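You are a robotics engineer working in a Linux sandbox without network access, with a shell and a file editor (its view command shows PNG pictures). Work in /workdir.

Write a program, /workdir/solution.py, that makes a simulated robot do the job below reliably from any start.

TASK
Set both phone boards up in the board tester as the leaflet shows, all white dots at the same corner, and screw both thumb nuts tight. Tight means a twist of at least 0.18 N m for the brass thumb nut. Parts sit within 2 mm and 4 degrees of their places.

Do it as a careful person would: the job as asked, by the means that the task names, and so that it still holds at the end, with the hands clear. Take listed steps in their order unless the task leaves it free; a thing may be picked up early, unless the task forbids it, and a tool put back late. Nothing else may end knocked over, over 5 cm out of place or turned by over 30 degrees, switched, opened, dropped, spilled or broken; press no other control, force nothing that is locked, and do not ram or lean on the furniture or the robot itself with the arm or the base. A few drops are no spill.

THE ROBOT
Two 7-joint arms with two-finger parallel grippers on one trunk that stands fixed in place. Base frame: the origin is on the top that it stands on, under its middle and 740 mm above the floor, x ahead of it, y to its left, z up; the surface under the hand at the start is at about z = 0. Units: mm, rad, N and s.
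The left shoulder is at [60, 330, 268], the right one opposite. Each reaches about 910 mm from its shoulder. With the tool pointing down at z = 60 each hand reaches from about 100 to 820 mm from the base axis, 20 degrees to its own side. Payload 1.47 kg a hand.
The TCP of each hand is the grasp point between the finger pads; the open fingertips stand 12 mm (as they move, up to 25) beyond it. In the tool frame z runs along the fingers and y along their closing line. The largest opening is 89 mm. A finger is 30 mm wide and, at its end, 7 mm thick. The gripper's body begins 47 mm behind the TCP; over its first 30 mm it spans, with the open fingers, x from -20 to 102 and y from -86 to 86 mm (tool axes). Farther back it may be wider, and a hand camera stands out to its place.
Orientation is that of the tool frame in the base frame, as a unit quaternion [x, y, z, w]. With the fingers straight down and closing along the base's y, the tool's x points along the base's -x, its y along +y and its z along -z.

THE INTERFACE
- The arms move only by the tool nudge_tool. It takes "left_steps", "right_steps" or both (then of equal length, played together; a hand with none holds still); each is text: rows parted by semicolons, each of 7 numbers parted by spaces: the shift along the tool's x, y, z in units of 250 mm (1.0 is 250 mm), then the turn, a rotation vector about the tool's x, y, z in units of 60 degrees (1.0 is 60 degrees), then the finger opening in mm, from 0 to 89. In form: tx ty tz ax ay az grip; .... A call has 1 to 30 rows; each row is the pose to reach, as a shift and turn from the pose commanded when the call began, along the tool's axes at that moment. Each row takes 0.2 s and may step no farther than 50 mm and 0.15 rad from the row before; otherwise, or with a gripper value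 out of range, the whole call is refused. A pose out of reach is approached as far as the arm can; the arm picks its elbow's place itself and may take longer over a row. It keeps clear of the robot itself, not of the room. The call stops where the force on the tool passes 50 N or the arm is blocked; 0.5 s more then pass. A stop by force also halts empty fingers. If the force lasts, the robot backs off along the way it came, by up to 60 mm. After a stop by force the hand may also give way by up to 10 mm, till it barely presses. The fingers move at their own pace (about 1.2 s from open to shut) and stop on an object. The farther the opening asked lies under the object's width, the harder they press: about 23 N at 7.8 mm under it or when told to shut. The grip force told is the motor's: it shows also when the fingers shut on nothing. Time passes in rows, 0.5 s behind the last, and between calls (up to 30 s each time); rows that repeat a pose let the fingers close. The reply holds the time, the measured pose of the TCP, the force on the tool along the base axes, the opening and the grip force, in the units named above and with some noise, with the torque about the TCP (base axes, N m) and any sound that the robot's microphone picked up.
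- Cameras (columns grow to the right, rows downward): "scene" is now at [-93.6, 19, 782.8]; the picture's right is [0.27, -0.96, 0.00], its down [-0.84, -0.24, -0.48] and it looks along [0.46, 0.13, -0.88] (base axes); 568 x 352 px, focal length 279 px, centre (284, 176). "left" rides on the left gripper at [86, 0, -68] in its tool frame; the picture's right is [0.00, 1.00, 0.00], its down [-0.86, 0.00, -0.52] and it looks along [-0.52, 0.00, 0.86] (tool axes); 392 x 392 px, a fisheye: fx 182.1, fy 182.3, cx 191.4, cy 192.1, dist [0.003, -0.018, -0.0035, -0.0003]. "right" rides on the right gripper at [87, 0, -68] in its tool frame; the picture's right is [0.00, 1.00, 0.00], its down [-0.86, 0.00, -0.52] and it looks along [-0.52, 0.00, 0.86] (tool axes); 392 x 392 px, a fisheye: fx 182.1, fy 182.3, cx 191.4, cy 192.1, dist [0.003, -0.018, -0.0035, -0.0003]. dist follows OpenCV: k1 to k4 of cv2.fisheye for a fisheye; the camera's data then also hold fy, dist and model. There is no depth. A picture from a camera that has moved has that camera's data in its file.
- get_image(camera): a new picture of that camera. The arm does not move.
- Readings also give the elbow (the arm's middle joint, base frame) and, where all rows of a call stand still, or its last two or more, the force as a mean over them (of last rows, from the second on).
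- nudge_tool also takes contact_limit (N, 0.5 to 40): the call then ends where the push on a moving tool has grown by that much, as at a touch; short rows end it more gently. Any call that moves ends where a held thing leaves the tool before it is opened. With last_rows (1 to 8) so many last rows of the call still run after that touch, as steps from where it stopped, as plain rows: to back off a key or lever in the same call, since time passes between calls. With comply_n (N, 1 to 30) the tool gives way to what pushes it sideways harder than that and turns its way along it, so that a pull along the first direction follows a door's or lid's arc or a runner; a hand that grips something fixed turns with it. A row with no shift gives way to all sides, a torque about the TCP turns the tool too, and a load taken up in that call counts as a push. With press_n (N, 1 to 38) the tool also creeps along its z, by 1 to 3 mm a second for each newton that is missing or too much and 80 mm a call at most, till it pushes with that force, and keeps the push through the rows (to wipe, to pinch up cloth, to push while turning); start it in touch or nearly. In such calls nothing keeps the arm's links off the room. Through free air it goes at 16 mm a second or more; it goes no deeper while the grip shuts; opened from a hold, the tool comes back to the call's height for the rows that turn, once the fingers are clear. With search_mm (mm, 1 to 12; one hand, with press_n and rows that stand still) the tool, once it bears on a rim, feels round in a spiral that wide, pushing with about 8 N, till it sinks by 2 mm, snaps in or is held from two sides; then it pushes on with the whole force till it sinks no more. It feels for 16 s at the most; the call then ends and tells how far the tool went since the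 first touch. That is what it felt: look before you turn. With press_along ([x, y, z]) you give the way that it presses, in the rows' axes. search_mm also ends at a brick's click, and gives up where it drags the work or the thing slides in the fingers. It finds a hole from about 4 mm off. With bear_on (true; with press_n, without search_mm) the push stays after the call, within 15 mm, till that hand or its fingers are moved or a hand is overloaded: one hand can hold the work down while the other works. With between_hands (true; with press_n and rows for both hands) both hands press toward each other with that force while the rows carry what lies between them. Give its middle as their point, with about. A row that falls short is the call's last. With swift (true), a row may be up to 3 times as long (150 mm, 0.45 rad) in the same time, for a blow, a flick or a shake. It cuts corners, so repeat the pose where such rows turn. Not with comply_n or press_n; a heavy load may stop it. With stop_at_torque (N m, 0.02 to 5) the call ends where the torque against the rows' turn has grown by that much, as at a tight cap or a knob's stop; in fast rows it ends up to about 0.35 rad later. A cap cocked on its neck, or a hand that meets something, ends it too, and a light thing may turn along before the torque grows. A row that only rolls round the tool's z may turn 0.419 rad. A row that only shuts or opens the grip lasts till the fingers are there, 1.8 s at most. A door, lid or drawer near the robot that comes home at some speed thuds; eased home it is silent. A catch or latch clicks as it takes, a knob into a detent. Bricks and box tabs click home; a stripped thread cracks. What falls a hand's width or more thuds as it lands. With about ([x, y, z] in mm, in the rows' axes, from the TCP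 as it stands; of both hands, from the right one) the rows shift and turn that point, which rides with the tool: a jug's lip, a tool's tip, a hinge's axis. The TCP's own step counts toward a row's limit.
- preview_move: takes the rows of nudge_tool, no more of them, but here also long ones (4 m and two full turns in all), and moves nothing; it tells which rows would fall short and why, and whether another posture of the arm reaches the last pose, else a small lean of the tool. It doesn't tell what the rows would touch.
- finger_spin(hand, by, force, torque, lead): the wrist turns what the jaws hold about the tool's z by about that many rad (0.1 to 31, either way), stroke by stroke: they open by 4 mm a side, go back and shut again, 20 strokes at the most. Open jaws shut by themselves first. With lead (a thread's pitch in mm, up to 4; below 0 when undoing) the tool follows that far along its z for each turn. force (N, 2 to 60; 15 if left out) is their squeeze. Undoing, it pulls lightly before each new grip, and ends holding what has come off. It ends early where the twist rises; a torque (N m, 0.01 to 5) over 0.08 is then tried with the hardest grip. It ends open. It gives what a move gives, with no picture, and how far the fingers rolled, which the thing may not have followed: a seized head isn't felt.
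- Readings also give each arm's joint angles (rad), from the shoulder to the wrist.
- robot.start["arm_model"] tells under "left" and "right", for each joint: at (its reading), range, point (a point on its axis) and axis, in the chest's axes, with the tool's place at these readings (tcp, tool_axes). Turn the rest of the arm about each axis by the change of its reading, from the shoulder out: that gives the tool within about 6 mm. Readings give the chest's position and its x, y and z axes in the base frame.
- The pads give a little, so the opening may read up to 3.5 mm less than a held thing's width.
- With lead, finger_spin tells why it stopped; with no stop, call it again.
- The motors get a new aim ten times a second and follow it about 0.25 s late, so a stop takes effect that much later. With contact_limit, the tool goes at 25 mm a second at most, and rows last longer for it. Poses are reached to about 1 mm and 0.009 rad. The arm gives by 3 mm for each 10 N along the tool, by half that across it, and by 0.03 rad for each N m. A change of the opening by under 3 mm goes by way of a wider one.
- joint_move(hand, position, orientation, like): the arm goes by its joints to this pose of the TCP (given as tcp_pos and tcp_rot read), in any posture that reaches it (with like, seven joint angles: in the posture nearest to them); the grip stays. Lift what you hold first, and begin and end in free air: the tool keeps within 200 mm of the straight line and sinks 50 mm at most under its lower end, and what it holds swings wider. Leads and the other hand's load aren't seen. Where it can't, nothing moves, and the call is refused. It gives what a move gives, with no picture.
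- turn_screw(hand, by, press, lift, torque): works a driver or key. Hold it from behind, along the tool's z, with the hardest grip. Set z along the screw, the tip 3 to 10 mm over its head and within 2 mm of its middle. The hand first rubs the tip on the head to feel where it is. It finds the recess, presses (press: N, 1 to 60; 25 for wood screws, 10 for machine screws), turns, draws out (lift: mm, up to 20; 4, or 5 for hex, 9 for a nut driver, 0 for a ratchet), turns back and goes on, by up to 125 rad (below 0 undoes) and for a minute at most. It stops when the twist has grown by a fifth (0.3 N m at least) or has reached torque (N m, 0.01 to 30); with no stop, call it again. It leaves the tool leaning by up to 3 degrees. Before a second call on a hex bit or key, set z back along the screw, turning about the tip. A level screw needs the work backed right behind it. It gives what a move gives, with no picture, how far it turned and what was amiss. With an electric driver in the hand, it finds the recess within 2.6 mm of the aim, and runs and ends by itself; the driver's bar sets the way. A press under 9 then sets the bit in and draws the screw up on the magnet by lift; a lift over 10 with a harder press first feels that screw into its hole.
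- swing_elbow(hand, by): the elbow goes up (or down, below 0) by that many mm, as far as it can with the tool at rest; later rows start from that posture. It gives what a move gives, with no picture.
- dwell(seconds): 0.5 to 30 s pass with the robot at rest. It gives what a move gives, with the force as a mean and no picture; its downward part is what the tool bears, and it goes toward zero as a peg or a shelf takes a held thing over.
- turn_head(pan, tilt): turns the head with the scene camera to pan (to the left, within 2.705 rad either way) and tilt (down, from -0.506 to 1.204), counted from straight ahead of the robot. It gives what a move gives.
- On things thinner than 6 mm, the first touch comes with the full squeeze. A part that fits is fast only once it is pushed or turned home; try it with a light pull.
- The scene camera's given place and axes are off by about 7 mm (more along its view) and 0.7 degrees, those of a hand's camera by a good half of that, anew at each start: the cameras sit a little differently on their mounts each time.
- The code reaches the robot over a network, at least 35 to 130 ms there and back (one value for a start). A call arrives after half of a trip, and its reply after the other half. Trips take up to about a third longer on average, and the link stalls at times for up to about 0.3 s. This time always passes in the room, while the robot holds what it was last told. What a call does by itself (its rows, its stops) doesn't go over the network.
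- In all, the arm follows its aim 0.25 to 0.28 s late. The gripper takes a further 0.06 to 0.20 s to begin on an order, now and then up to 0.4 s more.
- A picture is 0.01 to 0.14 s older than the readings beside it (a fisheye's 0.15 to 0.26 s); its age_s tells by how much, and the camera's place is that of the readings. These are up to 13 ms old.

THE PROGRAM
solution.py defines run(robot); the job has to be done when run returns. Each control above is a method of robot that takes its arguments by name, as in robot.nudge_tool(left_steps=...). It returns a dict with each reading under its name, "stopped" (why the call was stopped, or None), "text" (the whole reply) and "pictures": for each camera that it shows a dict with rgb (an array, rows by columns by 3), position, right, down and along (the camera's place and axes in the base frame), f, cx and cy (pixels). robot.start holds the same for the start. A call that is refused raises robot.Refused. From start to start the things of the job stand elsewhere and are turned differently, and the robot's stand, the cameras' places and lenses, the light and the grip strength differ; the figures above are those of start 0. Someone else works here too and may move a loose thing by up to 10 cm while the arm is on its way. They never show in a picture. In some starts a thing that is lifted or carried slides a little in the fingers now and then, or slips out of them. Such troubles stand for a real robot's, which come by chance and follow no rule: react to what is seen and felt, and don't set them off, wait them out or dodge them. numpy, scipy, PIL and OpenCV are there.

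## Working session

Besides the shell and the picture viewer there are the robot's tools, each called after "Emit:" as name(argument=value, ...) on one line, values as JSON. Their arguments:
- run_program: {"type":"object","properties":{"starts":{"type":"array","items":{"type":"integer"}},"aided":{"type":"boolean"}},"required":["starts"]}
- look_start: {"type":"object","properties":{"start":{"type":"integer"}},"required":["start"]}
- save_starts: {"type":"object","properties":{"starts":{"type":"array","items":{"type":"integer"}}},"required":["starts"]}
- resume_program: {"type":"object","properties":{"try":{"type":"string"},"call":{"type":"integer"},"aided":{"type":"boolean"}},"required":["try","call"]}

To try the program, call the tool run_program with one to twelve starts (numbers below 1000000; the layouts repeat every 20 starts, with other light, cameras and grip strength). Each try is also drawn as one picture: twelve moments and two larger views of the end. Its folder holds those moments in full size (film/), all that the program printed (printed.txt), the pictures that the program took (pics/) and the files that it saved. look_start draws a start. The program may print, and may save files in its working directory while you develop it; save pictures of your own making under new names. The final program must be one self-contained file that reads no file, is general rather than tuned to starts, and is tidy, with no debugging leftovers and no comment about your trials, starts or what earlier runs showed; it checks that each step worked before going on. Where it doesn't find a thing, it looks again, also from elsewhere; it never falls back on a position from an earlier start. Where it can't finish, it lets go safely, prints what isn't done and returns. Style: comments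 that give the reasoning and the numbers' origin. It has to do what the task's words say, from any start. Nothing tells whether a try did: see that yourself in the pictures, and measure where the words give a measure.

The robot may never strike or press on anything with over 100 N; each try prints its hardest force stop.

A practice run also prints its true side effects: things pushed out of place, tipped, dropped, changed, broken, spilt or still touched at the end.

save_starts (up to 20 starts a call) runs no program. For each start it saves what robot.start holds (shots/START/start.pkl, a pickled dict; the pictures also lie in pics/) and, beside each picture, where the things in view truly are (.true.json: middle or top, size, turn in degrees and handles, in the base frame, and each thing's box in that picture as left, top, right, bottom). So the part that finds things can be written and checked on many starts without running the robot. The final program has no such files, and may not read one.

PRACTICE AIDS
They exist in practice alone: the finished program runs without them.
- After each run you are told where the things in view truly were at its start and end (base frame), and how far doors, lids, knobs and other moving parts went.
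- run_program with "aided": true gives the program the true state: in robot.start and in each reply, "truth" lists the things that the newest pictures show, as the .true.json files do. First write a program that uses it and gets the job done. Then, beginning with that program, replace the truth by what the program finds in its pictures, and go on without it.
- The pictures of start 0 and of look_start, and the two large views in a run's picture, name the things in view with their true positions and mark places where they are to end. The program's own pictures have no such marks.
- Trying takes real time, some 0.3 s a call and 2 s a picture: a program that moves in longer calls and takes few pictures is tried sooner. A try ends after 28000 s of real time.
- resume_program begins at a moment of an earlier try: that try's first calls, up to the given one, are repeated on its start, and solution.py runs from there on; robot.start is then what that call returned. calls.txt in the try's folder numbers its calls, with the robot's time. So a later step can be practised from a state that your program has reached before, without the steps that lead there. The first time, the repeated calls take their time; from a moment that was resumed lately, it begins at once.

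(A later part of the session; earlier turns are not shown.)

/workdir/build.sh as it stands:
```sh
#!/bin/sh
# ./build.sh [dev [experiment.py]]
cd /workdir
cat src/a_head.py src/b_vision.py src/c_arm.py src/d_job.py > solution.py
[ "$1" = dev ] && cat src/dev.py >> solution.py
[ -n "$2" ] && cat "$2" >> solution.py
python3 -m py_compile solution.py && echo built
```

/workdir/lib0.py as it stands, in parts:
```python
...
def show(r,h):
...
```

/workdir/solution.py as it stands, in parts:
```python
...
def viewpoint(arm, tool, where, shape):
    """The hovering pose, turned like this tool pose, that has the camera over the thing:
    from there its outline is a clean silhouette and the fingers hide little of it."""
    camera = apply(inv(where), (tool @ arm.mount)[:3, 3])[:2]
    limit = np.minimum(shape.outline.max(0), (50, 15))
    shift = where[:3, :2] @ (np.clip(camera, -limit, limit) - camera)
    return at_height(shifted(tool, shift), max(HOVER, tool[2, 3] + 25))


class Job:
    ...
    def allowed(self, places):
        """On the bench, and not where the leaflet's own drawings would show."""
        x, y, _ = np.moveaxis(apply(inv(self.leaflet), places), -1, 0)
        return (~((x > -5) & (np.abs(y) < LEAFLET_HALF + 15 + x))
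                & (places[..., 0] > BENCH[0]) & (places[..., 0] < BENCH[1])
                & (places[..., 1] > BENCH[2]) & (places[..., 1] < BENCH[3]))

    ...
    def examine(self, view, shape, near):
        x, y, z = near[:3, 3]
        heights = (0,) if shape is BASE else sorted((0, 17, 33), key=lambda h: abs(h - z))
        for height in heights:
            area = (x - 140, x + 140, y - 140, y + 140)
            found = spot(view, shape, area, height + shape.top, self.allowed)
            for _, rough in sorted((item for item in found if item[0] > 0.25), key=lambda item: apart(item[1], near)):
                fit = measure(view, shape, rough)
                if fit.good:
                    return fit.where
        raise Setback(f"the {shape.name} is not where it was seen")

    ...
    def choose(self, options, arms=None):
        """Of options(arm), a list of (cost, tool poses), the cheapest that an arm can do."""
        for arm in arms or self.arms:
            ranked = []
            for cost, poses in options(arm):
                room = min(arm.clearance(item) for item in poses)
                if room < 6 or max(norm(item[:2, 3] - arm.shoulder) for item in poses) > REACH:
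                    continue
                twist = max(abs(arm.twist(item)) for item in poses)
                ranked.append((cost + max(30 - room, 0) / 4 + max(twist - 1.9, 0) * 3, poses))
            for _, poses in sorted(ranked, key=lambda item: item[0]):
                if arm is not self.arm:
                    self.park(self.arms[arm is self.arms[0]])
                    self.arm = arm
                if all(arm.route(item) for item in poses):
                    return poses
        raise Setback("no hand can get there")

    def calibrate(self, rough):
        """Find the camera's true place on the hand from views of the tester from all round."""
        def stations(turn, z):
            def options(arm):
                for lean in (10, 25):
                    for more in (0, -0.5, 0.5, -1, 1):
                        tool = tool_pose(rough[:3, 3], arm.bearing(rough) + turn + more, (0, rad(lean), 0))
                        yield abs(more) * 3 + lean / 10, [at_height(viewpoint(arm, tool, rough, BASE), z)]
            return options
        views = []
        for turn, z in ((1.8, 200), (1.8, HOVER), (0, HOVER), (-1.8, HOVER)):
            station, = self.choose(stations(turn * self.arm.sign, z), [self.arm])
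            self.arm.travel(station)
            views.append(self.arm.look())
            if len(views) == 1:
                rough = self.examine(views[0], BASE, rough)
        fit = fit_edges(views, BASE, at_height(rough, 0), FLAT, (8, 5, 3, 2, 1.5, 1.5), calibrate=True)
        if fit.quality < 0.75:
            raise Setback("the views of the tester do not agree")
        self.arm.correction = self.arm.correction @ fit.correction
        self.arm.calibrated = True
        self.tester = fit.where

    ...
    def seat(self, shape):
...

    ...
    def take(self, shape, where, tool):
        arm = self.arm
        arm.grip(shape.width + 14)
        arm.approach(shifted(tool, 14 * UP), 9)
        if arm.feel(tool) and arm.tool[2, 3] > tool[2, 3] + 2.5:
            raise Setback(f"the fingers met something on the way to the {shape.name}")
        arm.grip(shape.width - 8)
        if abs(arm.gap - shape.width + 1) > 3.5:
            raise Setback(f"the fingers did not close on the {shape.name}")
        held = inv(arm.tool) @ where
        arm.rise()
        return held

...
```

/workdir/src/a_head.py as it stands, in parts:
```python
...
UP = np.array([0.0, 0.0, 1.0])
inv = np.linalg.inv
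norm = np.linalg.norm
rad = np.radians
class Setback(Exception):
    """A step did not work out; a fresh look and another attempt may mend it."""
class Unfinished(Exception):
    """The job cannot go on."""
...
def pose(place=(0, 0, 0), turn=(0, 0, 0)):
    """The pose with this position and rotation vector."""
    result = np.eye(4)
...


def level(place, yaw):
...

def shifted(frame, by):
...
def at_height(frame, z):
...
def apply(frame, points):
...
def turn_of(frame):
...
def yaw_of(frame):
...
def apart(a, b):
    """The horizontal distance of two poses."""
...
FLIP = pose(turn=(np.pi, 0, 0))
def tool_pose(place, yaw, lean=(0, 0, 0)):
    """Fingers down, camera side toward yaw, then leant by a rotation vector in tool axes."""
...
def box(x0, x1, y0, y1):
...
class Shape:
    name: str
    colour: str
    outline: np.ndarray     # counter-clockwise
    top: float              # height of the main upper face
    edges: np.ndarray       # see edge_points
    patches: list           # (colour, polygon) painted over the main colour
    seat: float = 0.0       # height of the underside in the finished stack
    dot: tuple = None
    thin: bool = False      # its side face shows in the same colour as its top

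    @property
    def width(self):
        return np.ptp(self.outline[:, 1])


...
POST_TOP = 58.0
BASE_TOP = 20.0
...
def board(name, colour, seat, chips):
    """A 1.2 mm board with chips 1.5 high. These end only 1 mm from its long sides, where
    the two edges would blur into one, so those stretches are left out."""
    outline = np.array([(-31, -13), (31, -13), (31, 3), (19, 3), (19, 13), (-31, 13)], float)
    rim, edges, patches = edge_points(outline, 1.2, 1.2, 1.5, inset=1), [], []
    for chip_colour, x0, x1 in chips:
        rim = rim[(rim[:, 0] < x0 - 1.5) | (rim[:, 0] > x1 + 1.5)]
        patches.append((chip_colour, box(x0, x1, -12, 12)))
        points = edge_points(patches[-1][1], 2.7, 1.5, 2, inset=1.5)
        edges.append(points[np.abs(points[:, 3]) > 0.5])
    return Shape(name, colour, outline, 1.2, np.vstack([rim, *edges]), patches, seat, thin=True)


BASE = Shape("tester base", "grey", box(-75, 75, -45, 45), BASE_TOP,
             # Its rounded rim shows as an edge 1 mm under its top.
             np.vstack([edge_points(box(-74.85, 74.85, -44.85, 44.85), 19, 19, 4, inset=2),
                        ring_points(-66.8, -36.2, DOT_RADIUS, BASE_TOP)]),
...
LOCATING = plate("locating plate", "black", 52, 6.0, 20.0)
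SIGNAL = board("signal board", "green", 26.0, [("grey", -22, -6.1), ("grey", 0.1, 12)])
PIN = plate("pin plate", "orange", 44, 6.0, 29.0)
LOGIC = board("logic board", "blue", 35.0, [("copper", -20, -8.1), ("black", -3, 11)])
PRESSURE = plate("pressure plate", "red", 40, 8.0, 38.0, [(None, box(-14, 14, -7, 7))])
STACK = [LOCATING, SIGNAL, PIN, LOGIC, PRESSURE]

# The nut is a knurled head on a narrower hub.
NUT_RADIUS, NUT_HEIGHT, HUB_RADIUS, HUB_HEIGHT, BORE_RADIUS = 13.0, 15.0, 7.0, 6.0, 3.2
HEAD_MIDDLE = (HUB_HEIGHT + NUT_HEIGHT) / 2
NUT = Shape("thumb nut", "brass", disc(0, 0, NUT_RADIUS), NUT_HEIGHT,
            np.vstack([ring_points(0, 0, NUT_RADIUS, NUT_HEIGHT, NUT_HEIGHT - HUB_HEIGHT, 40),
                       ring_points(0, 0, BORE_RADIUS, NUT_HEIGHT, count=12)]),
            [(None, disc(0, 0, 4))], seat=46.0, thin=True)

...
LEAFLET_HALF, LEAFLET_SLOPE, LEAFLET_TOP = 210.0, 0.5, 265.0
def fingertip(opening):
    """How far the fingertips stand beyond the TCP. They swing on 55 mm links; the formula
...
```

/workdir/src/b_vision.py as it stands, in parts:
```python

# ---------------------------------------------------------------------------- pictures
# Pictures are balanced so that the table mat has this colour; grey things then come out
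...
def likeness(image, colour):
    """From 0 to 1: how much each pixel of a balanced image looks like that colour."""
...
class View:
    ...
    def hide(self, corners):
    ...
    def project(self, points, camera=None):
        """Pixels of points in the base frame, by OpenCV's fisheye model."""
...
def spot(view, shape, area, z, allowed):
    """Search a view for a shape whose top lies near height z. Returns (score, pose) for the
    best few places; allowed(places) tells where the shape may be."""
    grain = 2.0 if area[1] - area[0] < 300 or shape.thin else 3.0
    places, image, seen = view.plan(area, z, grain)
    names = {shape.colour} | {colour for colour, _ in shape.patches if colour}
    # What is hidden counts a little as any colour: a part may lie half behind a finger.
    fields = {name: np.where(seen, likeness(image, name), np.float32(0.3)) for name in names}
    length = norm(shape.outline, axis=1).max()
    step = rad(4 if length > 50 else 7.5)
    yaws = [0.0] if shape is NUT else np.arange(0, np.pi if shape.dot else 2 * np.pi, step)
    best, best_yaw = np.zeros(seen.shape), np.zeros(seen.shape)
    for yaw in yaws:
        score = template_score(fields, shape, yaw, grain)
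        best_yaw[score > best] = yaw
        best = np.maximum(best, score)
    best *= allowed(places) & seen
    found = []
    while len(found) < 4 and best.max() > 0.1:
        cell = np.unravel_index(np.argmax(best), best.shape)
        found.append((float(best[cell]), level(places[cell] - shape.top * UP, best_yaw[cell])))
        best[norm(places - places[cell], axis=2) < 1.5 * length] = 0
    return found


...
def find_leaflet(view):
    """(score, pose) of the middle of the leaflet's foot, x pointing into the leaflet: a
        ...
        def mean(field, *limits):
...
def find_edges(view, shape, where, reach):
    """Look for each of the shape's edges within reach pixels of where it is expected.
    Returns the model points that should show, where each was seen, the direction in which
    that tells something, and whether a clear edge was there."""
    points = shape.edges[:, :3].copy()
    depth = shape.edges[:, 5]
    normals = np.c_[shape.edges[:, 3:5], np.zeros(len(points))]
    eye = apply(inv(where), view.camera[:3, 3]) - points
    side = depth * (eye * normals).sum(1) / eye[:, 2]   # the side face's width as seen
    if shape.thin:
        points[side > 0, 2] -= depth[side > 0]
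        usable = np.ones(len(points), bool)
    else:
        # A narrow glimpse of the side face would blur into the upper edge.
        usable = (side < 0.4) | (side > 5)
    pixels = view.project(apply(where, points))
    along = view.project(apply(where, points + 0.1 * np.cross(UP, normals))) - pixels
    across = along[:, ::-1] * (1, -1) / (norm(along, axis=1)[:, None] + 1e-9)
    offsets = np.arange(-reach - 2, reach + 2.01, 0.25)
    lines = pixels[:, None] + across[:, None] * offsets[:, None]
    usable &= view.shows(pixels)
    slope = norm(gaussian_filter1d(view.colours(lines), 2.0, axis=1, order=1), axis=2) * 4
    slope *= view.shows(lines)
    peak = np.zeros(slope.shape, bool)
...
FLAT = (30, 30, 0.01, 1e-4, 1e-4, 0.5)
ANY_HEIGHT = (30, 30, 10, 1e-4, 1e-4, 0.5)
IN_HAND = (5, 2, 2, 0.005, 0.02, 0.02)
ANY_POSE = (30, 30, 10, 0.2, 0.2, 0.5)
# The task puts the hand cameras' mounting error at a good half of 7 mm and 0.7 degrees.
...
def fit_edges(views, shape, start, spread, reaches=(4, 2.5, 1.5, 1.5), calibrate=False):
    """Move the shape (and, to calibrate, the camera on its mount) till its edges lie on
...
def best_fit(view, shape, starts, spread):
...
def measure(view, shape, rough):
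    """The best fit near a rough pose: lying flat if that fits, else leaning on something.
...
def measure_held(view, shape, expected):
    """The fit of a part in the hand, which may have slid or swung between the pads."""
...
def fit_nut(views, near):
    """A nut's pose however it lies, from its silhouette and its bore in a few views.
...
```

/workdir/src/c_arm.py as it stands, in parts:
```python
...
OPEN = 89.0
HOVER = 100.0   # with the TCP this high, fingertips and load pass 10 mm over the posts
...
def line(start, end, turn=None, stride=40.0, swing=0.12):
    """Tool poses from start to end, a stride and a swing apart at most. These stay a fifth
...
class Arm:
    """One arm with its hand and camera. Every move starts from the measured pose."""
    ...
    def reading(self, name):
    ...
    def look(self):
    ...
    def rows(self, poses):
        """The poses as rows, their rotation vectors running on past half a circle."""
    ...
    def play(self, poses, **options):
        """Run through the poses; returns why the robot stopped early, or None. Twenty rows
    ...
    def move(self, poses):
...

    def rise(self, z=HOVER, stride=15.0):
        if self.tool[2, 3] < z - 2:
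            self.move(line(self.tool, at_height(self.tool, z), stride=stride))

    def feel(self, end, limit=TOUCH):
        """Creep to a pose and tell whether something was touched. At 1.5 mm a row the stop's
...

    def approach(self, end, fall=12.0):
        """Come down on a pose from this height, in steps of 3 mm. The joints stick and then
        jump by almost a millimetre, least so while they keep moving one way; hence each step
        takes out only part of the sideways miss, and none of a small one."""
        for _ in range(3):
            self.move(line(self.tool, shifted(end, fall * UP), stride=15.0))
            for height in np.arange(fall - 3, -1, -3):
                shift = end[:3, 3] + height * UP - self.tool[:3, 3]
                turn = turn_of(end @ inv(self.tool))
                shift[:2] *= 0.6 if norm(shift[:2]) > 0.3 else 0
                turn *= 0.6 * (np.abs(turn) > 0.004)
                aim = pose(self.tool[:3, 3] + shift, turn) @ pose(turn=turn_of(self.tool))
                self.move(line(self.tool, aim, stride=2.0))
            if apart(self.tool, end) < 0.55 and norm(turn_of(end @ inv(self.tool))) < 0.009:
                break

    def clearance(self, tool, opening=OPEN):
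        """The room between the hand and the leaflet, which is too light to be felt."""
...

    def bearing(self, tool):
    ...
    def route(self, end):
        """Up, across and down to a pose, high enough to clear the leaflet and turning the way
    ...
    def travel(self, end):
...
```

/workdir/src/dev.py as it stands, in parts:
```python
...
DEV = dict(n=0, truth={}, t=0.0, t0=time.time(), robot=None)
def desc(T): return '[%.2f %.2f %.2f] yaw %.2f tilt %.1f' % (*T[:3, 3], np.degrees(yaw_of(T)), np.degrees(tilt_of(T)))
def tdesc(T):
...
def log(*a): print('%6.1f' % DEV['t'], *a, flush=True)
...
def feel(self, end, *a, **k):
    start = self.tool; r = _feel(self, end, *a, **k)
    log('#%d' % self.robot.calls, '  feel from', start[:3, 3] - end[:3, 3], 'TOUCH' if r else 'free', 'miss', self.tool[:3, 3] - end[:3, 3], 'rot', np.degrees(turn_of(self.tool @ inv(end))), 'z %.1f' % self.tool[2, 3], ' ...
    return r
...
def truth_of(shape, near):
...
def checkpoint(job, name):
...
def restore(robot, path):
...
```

View /workdir/tmp/a.png

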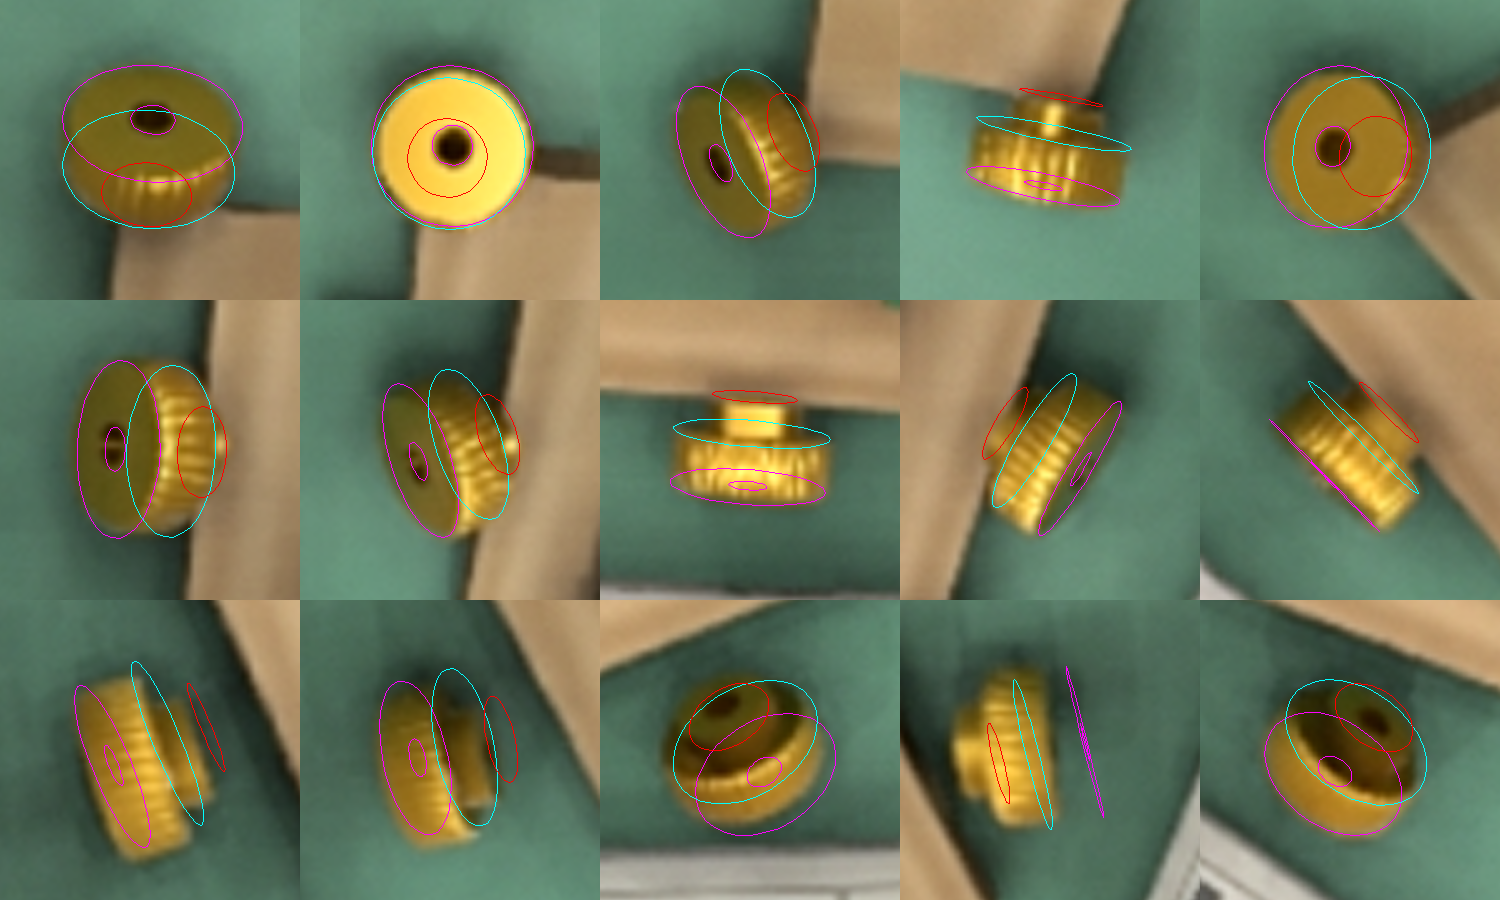

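```bash
cd /workdir; python3 - <<'E'
import re
def sub(path,a,b):
    s=open(path).read(); assert s.count(a)==1,(path,a,s.count(a)); open(path,'w').write(s.replace(a,b))
A='src/a_head.py'; B='src/b_vision.py'; C='src/c_arm.py'
sub(A,"    thin: bool = False      # its side face shows in the same colour as its top\n","")
sub(A,"patches, seat, thin=True)","patches, seat)")
sub(A,"seat=46.0, thin=True)","seat=46.0)")
sub(A,"13.0, 15.0, 7.0, 6.0, 3.2","13.0, 15.0, 6.0, 6.0, 3.2")
sub(A,"STACK = [LOCATING, SIGNAL, PIN, LOGIC, PRESSURE]\n","STACK = [LOCATING, SIGNAL, PIN, LOGIC, PRESSURE]\nBOARDS = [SIGNAL, LOGIC]\n")
sub(A,'''BASE = Shape("tester base", "grey", box(-75, 75, -45, 45), BASE_TOP,
             # Its rounded rim shows as an edge 1 mm under its top.
''','''# The base's rounded rim shows as an edge 1 mm under its top.
BASE = Shape("tester base", "grey", box(-75, 75, -45, 45), BASE_TOP,
''')
sub(B,"grain = 2.0 if area[1] - area[0] < 300 or shape.thin else 3.0","grain = 2.0 if area[1] - area[0] < 300 or shape.width < 30 else 3.0")
sub(B,'''    points = shape.edges[:, :3].copy()
    depth = shape.edges[:, 5]
''','''    points, depth = shape.edges[:, :3], shape.edges[:, 5]
''')
sub(B,'''    if shape.thin:
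        points[side > 0, 2] -= depth[side > 0]
        usable = np.ones(len(points), bool)
    else:
        # A narrow glimpse of the side face would blur into the upper edge.
        usable = (side < 0.4) | (side > 5)
''','''    usable = (side < 0.4) | (side > 5)      # a narrow glimpse of it blurs into the edge
''')
sub(B,"IN_HAND = (5, 2, 2, 0.005, 0.02, 0.02)\n",'''# The camera sees a held thing at 45 degrees and cannot well tell its height from its x, so
# the height stays as measured before the grasp.
IN_HAND = (5, 2, 0.1, 0.005, 0.01, 0.02)
''')
s=open(C).read()
i=s.index("    def approach"); j=s.index("    def clearance")
s=s[:i]+'''    def steer(self, end):
        """One step toward a pose. The joints stick and then jump by almost a millimetre, so
        it takes out only part of the sideways miss, and none of a small one."""
        shift = end[:3, 3] - self.tool[:3, 3]
        turn = turn_of(end @ inv(self.tool))
        shift[:2] *= 0.6 if norm(shift[:2]) > 0.3 else 0
        turn *= 0.6 * (np.abs(turn) > 0.004)
        aim = pose(self.tool[:3, 3] + shift, turn) @ pose(turn=turn_of(self.tool))
        self.move(line(self.tool, aim, stride=2.0))

    def approach(self, end, fall=9.0):
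        """Come down on a pose in steps of 3 mm: joints that keep moving one way jump least."""
        self.move(line(self.tool, shifted(end, fall * UP), stride=15.0))
        for height in np.arange(fall - 3, -1, -3):
            self.steer(shifted(end, height * UP))

    def settle(self, end):
        """Get within 0.45 mm of the vertical through a pose, at the present height."""
        end = at_height(end, self.tool[2, 3])
        for _ in range(10):
            if apart(self.tool, end) < 0.45 and norm(turn_of(end @ inv(self.tool))) < 0.012:
                break
            self.steer(end)

    def search(self):
        """Press lightly and feel round for the hole under the held thing."""
        down = (self.tool[:3, :3].T @ -UP).tolist()
        self.reply = self.robot.nudge_tool(**self.rows([self.tool] * 2), press_n=8, search_mm=3,
                                           press_along=down)

'''+s[j:]
open(C,'w').write(s)
E
cat > src/d_job.py <<'E'

# ---------------------------------------------------------------------------- the job

BENCH = (70, 660, -380, 590)    # x and y limits of what the hands can work on
REACH = 700.0                   # from the shoulder, with the fingers down
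SUPPORT = {LOCATING: BASE, SIGNAL: LOCATING, PIN: BASE, LOGIC: PIN, PRESSURE: BASE, NUT: BASE}
SETBACKS = 12                   # so many failed attempts in all, and the job is given up
THREAD_PITCH = 1.0              # of the M6 posts
TIGHT = 0.3                     # N m; the 0.18 asked for, and a margin


def grip_pose(tips, yaw, lean, width):
    """The tool's pose with its fingertips at this point; a positive lean raises the camera."""
    return tool_pose(tips, yaw, (0, lean, 0)) @ pose((0, 0, -fingertip(width)))


def grips(shape):
    """(cost, tool pose in the thing's frame) for each way to hold it.

    A board is held in the middle, where its pocket's walls leave a gap, with the fingertips
    2 mm under it: the pads' ends would ride over its edge. They end 1 mm over the underside
    of a plate or of a nut's head, so that the thing seats first. Off-centre and leaning grips
    are for a plate so near an arm's own foot that the wrist has no room over it."""
    if shape is NUT:
        return [(0, grip_pose((0, 0, HUB_HEIGHT + 1), yaw, 0, shape.width))
                for yaw in rad(np.arange(0, 360, 30))]
    if shape in BOARDS:
        return [(0, grip_pose((0, 0, -2), yaw, 0, shape.width)) for yaw in (0, np.pi)]
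    return [(abs(x) / 8 + 11 * lean,
             grip_pose((x * np.cos(yaw), 0, 1 + 15 * np.sin(lean)), yaw, lean, shape.width))
            for yaw in (0, np.pi) for x in (0, -22, -44) for lean in rad((0, 15, 30, 45))]


def viewpoint(arm, tool, where, shape):
    """The hovering pose, turned like this tool pose, that has the camera over the thing:
    from there its outline is a clean silhouette and the fingers hide little of it."""
    camera = apply(inv(where), (tool @ arm.mount)[:3, 3])[:2]
    limit = np.minimum(shape.outline.max(0), (50, 15))
    shift = where[:3, :2] @ (np.clip(camera, -limit, limit) - camera)
    return at_height(shifted(tool, shift), max(HOVER, tool[2, 3] + 25))


def hull(shape, where):
    return apply(where, [(x, y, z) for x, y in shape.outline for z in (0, shape.top)])


def clutter(view, tool, width):
    """The share of the ground under the open fingers that shows neither mat nor wood."""
    tips = [(x, side * (width / 2 + y), fingertip(width))
            for x in (-14, 0, 14) for y in (8, 12, 16) for side in (1, -1)]
    colours = view.colours(view.project(apply(tool, tips)))
    return np.mean(np.maximum(likeness(colours, "mat"), likeness(colours, "wood")) < 0.4)


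class Job:
    def __init__(self, robot):
        self.arms = [Arm(robot, "left"), Arm(robot, "right")]
        self.arm = None         # the one at work; the other is parked
        self.overviews = [arm.view(robot.start["pictures"][arm.side]) for arm in self.arms]
        self.leaflet = None
        self.tester = None
        self.last_seen = {}     # for each shape, where to look first
        self.homes = {}         # for each part, where it can be put back
        self.in_hand = None     # the shape held and its pose in the tool frame
        self.stacked = 0        # how many parts of the stack have been seen in place
        self.nuts = {}          # for each post that has a nut (by its x): is that tight?

    # ------------------------------------------------------------------------ the arms

    def park(self, arm):
        rest = tool_pose((300, 480 * arm.sign, 280), -np.pi / 2 * arm.sign)
        if apart(arm.tool, rest) > 30:
            arm.travel(rest)

    def choose(self, options, arms=None):
        """Of options(arm), a list of (cost, tool poses), the cheapest that an arm can do. The
        left arm comes first; the right one serves for what lies beyond its reach."""
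        for arm in arms or self.arms:
            ranked = []
            for cost, poses in options(arm):
                room = min(arm.clearance(item) for item in poses)
                if room < 6 or max(norm(item[:2, 3] - arm.shoulder) for item in poses) > REACH:
                    continue
                # A wrist near the end of its range drags the elbow down into a cramped posture.
                twist = max(abs(arm.twist(item)) for item in poses)
                turn = abs(arm.twist(poses[0]) - arm.twist(arm.tool))
                ranked.append((cost + max(30 - room, 0) / 4 + 3 * max(twist - 1.9, 0) + turn / 4,
                               poses))
            if ranked and arm is not self.arm:
                self.park(self.arms[arm is self.arms[0]])
                self.arm = arm
            for _, poses in sorted(ranked, key=lambda item: item[0]):
                if all(arm.route(item) for item in poses):
                    return poses
        raise Setback("no hand can get there")

    def look_at(self, shape, where, z=HOVER, turn=None, leans=(0, 20, 40), arms=None):
        """A view of a thing from above, with the wrist turned as near to turn as may be."""
        def options(arm):
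            for twist in np.arange(-2.4, 2.5, 0.3):
                wanted = arm.twist(arm.tool) if turn is None else turn * arm.sign
                for lean in rad(leans):
                    tool = tool_pose(where[:3, 3], arm.bearing(where) + twist, (0, lean, 0))
                    yield (3 * abs(twist - wanted) + 6 * lean,
                           [at_height(viewpoint(arm, tool, where, shape), z)])
        station, = self.choose(options, arms)
        self.arm.travel(station)
        return self.arm.look()

    # ------------------------------------------------------------------------ finding

    def locate_leaflet(self):
        score, where = max((find_leaflet(view) for view in self.overviews),
                           key=lambda item: item[0])
        if score < 0.3:
            raise Unfinished("the leaflet was not found, so the hands cannot keep clear of it")
        self.leaflet = where
        for arm in self.arms:
            arm.leaflet = where

    def allowed(self, places):
        """On the bench, and not where the leaflet's own drawings would show."""
        x, y, _ = np.moveaxis(apply(inv(self.leaflet), places), -1, 0)
        result = (~((x > -5) & (np.abs(y) < LEAFLET_HALF + 15 + x))
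                  & (places[..., 0] > BENCH[0]) & (places[..., 0] < BENCH[1])
                  & (places[..., 1] > BENCH[2]) & (places[..., 1] < BENCH[3]))
        return result

    def spot(self, view, shape, area, z):
        """Scored sightings in a view, leaving out a nut that is on its post already."""
        if shape is NUT:
            for post in self.nuts:
                view.hide(hull(NUT, self.tester @ pose((post, 0, NUT.seat + 3))))
        return [item for item in spot(view, shape, area, z, self.allowed) if item[0] > 0.25]

    def survey(self, turn):
        """New overviews of the bench, from four places high over it."""
        self.overviews = []
        for place in ((250, -130), (440, -80), (430, 280), (230, 130)):
            try:
                self.overviews.append(self.look_at(NUT, level((*place, 0), 0), 260, turn,
                                                   leans=(20, 40), arms=[self.arm]))
            except Setback:
                continue

    def sightings(self, shape):
        """Places where a thing may lie, likeliest first. When those are used up, the bench
        is surveyed again, and then once more with the hand turned."""
        if shape in self.last_seen:
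            yield self.last_seen[shape]
        for turn in (None, -0.8, 0.8):
            if turn:
                self.survey(turn)
            found = [item for view in self.overviews for item in self.spot(view, shape, BENCH, 20)]
            tried = []
            for _, where in sorted(found, key=lambda item: -item[0]):
                if len(tried) < 2 and all(apart(where, other) > 50 for other in tried):
                    tried.append(where)
                    yield where

    def examine(self, view, shape, near):
        """Measure a thing that is expected near a pose but may have been moved by 100 mm.
        It lies on the mat, on its rest or on the tester."""
        x, y, z = near[:3, 3]
        for height in (0,) if shape is BASE else sorted((0, 17, 35), key=lambda h: abs(h - z)):
            found = self.spot(view, shape, (x - 140, x + 140, y - 140, y + 140), height + shape.top)
            for _, rough in sorted(found, key=lambda item: apart(item[1], near)):
                if shape is NUT:
                    return rough
                fit = measure(view, shape, rough)
                if fit.good:
                    return fit.where
        raise Setback(f"the {shape.name} is not where it was seen")

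    def find_tester(self):
        for where in self.sightings(BASE):
            try:
                view = self.look_at(BASE, where, 200, 1.8, (10, 25), self.arm and [self.arm])
                self.tester = self.last_seen[BASE] = at_height(self.examine(view, BASE, where), 0)
                return view
            except Setback:
                continue
        raise Unfinished("the tester was not found")

    def calibrate(self):
        """Find the camera's true place on the hand from views of the tester from all round."""
        views = [self.find_tester()]
        views += [self.look_at(BASE, self.tester, HOVER, turn, (10, 25), [self.arm])
                  for turn in (1.8, 0, -1.8)]
        fit = fit_edges(views, BASE, self.tester, FLAT, (8, 5, 3, 2, 1.5, 1.5), calibrate=True)
        if fit.quality < 0.85:
            raise Setback("the views of the tester do not agree")
        self.arm.correction = self.arm.correction @ fit.correction
        self.arm.calibrated = True
        self.tester = self.last_seen[BASE] = fit.where

    def measure_stack(self, view, shape):
        """The tester's pose, taken from what this shape is to rest on or be guided by."""
        fit = fit_edges([view], BASE, self.tester, ANY_HEIGHT)
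        if not fit.good or fit.quality < 0.75:
            fit = fit_edges([view], BASE, self.examine(view, BASE, self.tester), ANY_HEIGHT)
        self.tester = self.last_seen[BASE] = at_height(fit.where, 0)
        support = SUPPORT[shape]
        if support is not BASE:
            fit = fit_edges([view], support, fit.where @ pose(support.seat * UP), FLAT)
        if not fit.good:
            raise Setback(f"the {support.name} could not be measured")
        return fit.where @ pose(-support.seat * UP)

    # ------------------------------------------------------------------------ the stack

    def close_in(self, shape):
        """Find a part and hover over it with a grip that serves at the tester too. Returns
        the part's pose and the tool's pose for that grip."""
        def options(arm):
            for cost, grip in grips(shape):
                take, put = where @ grip, self.tester @ pose(shape.seat * UP) @ grip
                yield cost, [take, viewpoint(arm, take, where, shape),
                             put, viewpoint(arm, put, self.tester, SUPPORT[shape])]

        for where in self.sightings(shape):
            try:
                measured = False
                for _ in range(5):
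                    take, station, _, _ = self.choose(options)
                    if not self.arm.calibrated:
                        self.calibrate()
                        measured = False
                        continue
                    step = inv(self.arm.tool) @ station
                    if measured and norm(step[:3, 3]) < 25 and norm(turn_of(step)) < 0.25:
                        return where, take
                    self.arm.travel(station)
                    where = self.last_seen[shape] = self.examine(self.arm.look(), shape, where)
                    measured = True
            except Setback:
                continue
        raise Unfinished(f"the {shape.name} was not found within reach")

    def take(self, shape, where, tool):
        arm = self.arm
        arm.grip(shape.width + 14)
        arm.approach(shifted(tool, 14 * UP))
        # Fingers that land on the ground just short of their depth still get a hold.
        if arm.feel(tool) and arm.tool[2, 3] > tool[2, 3] + 3.5:
            raise Setback(f"the fingers met something on the way to the {shape.name}")
        if shape.width < 30:
            arm.settle(tool)
        arm.grip(shape.width - 8)
        if not arm.holds(shape.width):
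            raise Setback(f"the fingers did not close on the {shape.name}")
        self.in_hand = shape, inv(arm.tool) @ where
        arm.rise()

    def set_down(self, tool):
        """Lower what is held till it touches, at most 4 mm under this pose, and let it go."""
        self.arm.travel(at_height(tool, max(HOVER, tool[2, 3])))
        self.arm.approach(shifted(tool, 12 * UP), 3)
        self.arm.feel(shifted(tool, -4 * UP))
        self.let_go()

    def let_go(self):
        shape, held = self.in_hand
        self.last_seen[shape] = self.arm.tool @ held
        self.arm.grip(shape.width + 10)
        self.in_hand = None
        self.arm.rise(max(HOVER, self.arm.tool[2, 3] + 20))
        self.arm.grip(OPEN)

    def aim(self, place):
        """Carry the held thing to the tester and measure both in one picture, so that the
        camera's errors mostly cancel. Returns the tool pose that sets it at this place."""
        arm = self.arm
        shape, held = self.in_hand
        for _ in range(3):
            station = viewpoint(arm, self.tester @ place @ inv(held), self.tester, SUPPORT[shape])
            arm.travel(station)
            view = arm.look()
            fit = measure_held(view, shape, view.tool @ held)
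            if not arm.holds(shape.width) or fit.quality < 0.5:
                raise Setback(f"the {shape.name} is not in the hand as it should be")
            held = inv(view.tool) @ fit.where
            self.in_hand = shape, held
            view.hide(hull(shape, fit.where))
            expected = self.tester
            stack = self.measure_stack(view, shape)
            if apart(stack, expected) < 15 and abs(yaw_of(inv(stack) @ expected)) < 0.15:
                target = stack @ place @ inv(held)
                arm.move(line(arm.tool, at_height(target, arm.tool[2, 3])))
                return target
        raise Setback("the tester does not keep its place")

    def put_board(self, shape):
        """The fingertips land on the plate, or on the pocket's walls, with the board just
        over the pocket; let go there, it slips in between the walls."""
        target = self.aim(pose(shape.seat * UP))
        self.arm.approach(shifted(target, 8 * UP))
        self.arm.feel(target)
        self.arm.settle(target)
        self.let_go()

    def put_plate(self, shape):
        """The holes catch the posts' pointed ends within 1 mm. That is about as well as the
        arm can be aimed, so a plate that lands on the ends is felt home."""
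        arm = self.arm
        target = self.aim(pose(shape.seat * UP))
        arm.approach(shifted(target, (POST_TOP + 2 - shape.seat) * UP))
        for _ in range(3):
            arm.feel(at_height(arm.tool, target[2, 3] - 3))
            if arm.tool[2, 3] < target[2, 3] + 7:
                return self.let_go()
            arm.search()
        raise Setback(f"the {shape.name} does not go onto the posts")

    def inspect(self, shape):
        """Look at the tester from above. Returns its pose and the fit of a part that is taken
        to lie flat at its seat."""
        def options(arm):
            for _, grip in grips(SIGNAL):
                yield 0, [viewpoint(arm, self.tester @ pose(shape.seat * UP) @ grip, self.tester, BASE)]
        self.arm.travel(*self.choose(options, [self.arm]))
        view = self.arm.look()
        stack = self.measure_stack(view, shape)
        return stack, best_fit(view, shape, [stack @ pose((x, 0, shape.seat)) for x in (0, -3, 3)], FLAT)

    def sits(self, shape):
        """Tell whether a part lies in its place; coax a board that rides on a pocket wall."""
        for coaxed in range(3):
            stack, fit = self.inspect(shape)
            off = inv(stack) @ fit.where
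            shift, turn = norm(off[:2, 3]), abs(yaw_of(off))
            log('OFF', shape.name, desc(off), 'q %.2f' % fit.quality)
            if shape not in BOARDS:
                return fit.quality > 0.8 and shift < 1.6 and turn < rad(2)
            if fit.quality > 0.85 and shift < (0.9 if coaxed else 0.7) and turn < rad(1.5):
                return True
            if fit.quality < 0.5 or shift > 7 or coaxed == 2:
                return False
            self.coax(shape, stack, fit.where)

    def coax(self, shape, stack, where):
        """Slide a board home under the shut fingertips, which grip it better than the plate
        does. They go 1 mm farther than needed; the far wall stops the board."""
        arm = self.arm
        grip = max((grip for _, grip in grips(shape)), key=lambda grip: (where @ grip)[:3, 0] @ arm.tool[:3, 0])
        press = shifted(grip, 4.7 * UP)
        home = stack @ pose(shape.seat * UP)
        way = (home[:3, 3] - where[:3, 3]) / (apart(home, where) + 1e-6)
        arm.grip(4)
        arm.move(line(arm.tool, at_height(where @ press, arm.tool[2, 3])))
        arm.approach(shifted(where @ press, 8 * UP))
        arm.feel(shifted(where @ press, -2 * UP))
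        end = at_height(shifted(home @ press, way), arm.tool[2, 3])
        arm.play([arm.tool] * 3 + line(arm.tool, end, stride=0.5) + [end], press_n=3)
        log('coaxed tips z %.1f' % (arm.tool[2, 3] - fingertip(arm.gap)), arm.reading('wrist_force'))
        arm.rise()
        arm.grip(OPEN)

    def stack_next(self):
        shape = STACK[self.stacked]
        where, tool = self.close_in(shape)
        on_tester = apart(where, self.tester) < 60
        if not on_tester:
            self.homes[shape] = where
        elif self.sits(shape):
            self.stacked += 1
            return
        else:
            where, tool = self.close_in(shape)
        self.take(shape, where, tool)
        if on_tester and shape not in BOARDS and self.stacked:
            # A plate that stands off its seat most likely has a board lying askew under it.
            self.set_down(self.homes[shape] @ inv(self.in_hand[1]))
            self.stacked -= 1
            return
        if shape in BOARDS:
            self.put_board(shape)
        else:
            self.put_plate(shape)
        if not self.sits(shape):
            raise Setback(f"the {shape.name} is not in its place")
        self.stacked += 1

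    def run(self):
        self.locate_leaflet()
        self.calibrate()
        while self.stacked < len(STACK):
            self.stack_next()


def run(robot):
    Job(robot).run()
E
python3 - <<'E'
def sub(path,a,b):
    s=open(path).read(); assert s.count(a)==1,(path,a,s.count(a)); open(path,'w').write(s.replace(a,b))
sub('/workdir/src/c_arm.py','''    def rise(self''','''    def holds(self, width):
        """The pads give, so the opening may read up to 3.5 mm under the thing's width."""
        return -4.5 < self.gap - width < 2.5 and self.reading("finger_force") > 5

    def rise(self''')
E
cat > tmp/e4.py <<'E'
def experiment(robot):
    job=restore(robot,'/workdir/runs/010_start0/cp_logic.pkl')
    job.homes={}; job.in_hand=None; job.stacked=3; job.nuts={}; job.last_seen[BASE]=job.tester
    a=job.arm
    log('sits',job.sits(LOGIC)); job.stacked=4
    job.stack_next()
    checkpoint(job,'stack')
    for near in job.sightings(NUT):
        break
    v1=job.look_at(NUT,near); near=job.examine(v1,NUT,near)
    a.travel(tool_pose((*near[:2,3],80),yaw_of(a.tool))); v2=a.look()
    where,m=fit_nut([v1,v2],apply(near,(0,0,10)))
    f=fit_edges([v1],NUT,level(where[:3,3],0),ANY_HEIGHT); f=fit_edges([v2],NUT,level(where[:3,3],0),ANY_HEIGHT); f=fit_edges([v1,v2],NUT,level(where[:3,3],0),ANY_HEIGHT)
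    where=level(f.where[:3,3],yaw_of(a.tool))
    job.take(NUT,where,where@grips(NUT)[0][1])
    target=job.aim(level((48,0,46),np.pi))
    checkpoint(job,'nut')
    def rep(tag):
        log('      ',tag,'nut',desc(inv(job.tester)@a.tool@job.in_hand[1]),'tool',tdesc(a.tool),'F',a.reading('wrist_force'),'T',a.reading('wrist_torque'),'j7 %.0f'%np.degrees(a.reading('joint angles')[6]))
    a.approach(shifted(target,14*UP)); a.settle(target); rep('hover')
    a.feel(target); rep('feel')
    a.search(); rep('search')
    a.look(); log(truth_of(NUT,a.tool))
    for k in range(5):
        a.reply=robot.finger_spin(hand='left',by=(6.3 if k==0 else 25),lead=1.0,torque=0.3); rep('spin')
        v=a.view(robot.get_image(camera='left')['pictures']['left']); log([t for t in DEV['truth'] if 'nut' in t['name'] or 'base' in t['name']])
        if 'twist' in a.reply['text']: break
    a.opening=a.gap; a.rise(); a.look()
E
./build.sh dev tmp/e4.py; sed -n 279,283p runs/010_start0/calls.txt
```

```text
built
279 318.2 s nudge_tool
280 318.9 s nudge_tool
281 319.0 s get_image
282 320.2 s preview_move
283 320.2 s preview_move
```

Emit:
resume_program(try="010_start0", call=281, aided=true)

```text
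start 0: the program ran to its end; ended at 304 s after 5 calls; force stops 0; side effects: none; picture: runs/011_start0/film.png
truly, at the start (base frame, mm): tester base middle [256.0, 22.0, 29.0], turned 85.0 degrees; locating plate middle [370.0, 289.0, 22.0], turned -103.0 degrees; signal board middle [489.0, -83.0, 19.0], turned -101.0 degrees; pin plate middle [453.0, 270.0, 22.0], turned -103.0 degrees; logic board middle [418.0, -69.0, 19.0], turned -101.0 degrees; pressure plate middle [287.0, 308.0, 21.0], turned -103.0 degrees; brass thumb nut middle [241.0, -213.0, 8.0], turned -54.0 degrees; brass thumb nut middle [493.0, -173.0, 17.0], turned -91.0 degrees; board rest middle [448.0, -103.0, 9.0], turned -101.0 degrees; plate rest middle [370.0, 289.0, 9.0], turned -103.0 degrees; board tester leaflet middle [659.0, 14.0, 133.0], turned -88.0 degrees
truly, at the end (base frame, mm): tester base middle [256.0, 23.0, 29.0], turned 85.0 degrees; locating plate middle [257.0, 22.0, 25.0], turned 84.0 degrees; signal board middle [258.0, 17.0, 31.0], turned 84.0 degrees; pin plate middle [457.0, 269.0, 22.0], turned -101.0 degrees; logic board middle [258.0, 17.0, 34.0], turned 85.0 degrees; pressure plate middle [297.0, 304.0, 21.0], turned -102.0 degrees; brass thumb nut middle [241.0, -213.0, 8.0], turned -54.0 degrees; brass thumb nut middle [493.0, -173.0, 17.0], turned -91.0 degrees; board rest middle [448.0, -103.0, 9.0], turned -101.0 degrees; plate rest middle [380.0, 286.0, 9.0], turned -102.0 degrees; board tester leaflet middle [659.0, 14.0, 133.0], turned -88.0 degrees
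 304.0 #5 look 1 left [259.4 57.7 100.8] yaw -95.4 lean [-0.   0.1] j7 -42 elbow z 565
 304.0    fit_edges tester base [256.73 22.33 0.18] yaw 84.47 tilt 0.0 q 0.97 n 120 TRUE [256.0, 23.0] yaw 85.0 tilt 0 z [0.0, 58.0] 
 304.0    fit_edges pin plate [254.70 22.80 29.18] yaw 84.25 tilt 0.0 q 0.44 n 50 TRUE [457.0, 269.0] yaw -101.0 tilt 0 z [17.0, 26.0] 
 304.0 SETBACK the pin plate could not be measured
Traceback (most recent call last):
  File "solution.py", line 1240, in run
    try: (experiment if 'experiment' in globals() else _run)(spy)
         ~~~~~~~~~~~~~~~~~~~~~~~~~~~~~~~~~~~~~~~~~~~~~~~~~~~^^^^^
  File "solution.py", line 1270, in experiment
    log('sits',job.sits(LOGIC)); job.stacked=4
               ~~~~~~~~^^^^^^^
  File "solution.py", line 1097, in sits
    stack, fit = self.inspect(shape)
                 ~~~~~~~~~~~~^^^^^^^
  File "solution.py", line 1091, in inspect
    stack = self.measure_stack(view, shape)
  File "solution.py", line 975, in measure_stack
    raise Setback(f"the {support.name} could not be measured")
<run_path>.Setback: the pin plate could not be measured

 304.0 END real 319 s, calls 5, looks 1
```

View /workdir/runs/011_start0/film.png

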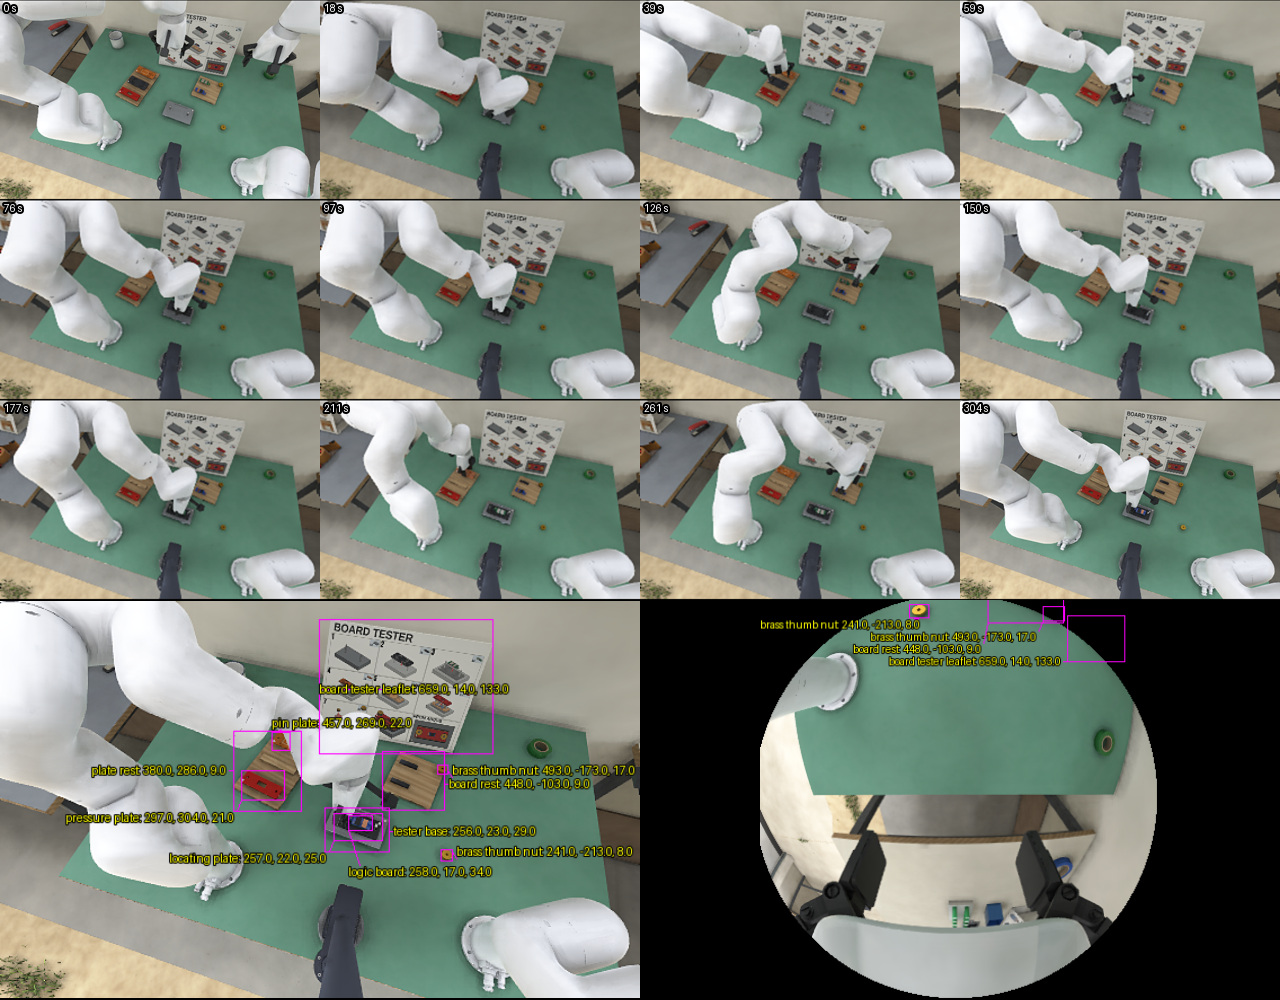

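```bash
cd /workdir; python3 - <<'E'
s=open('tmp/e4.py').read()
i=s.index("    job=restore"); j=s.index("    for near in job.sightings")
s=s[:i]+'''    job=Job(robot); job.locate_leaflet(); job.calibrate()
    for _ in range(8):
        if job.stacked==5: break
        try: job.stack_next()
        except Setback:
            if job.in_hand: raise
            job.arm.rise(); job.arm.grip(OPEN)
    a=job.arm
'''+s[j:]
s=s.replace("    checkpoint(job,'nut')\n","")
s=s.replace("target=job.aim(level((48,0,46),np.pi))","target=job.aim(level((48,0,46),min((0,np.pi),key=lambda y:abs(a.twist(job.tester@level((0,0,0),y)@FLIP)))))")
open('tmp/e4.py','w').write(s)
E
./build.sh dev tmp/e4.py
```

```text
built
```

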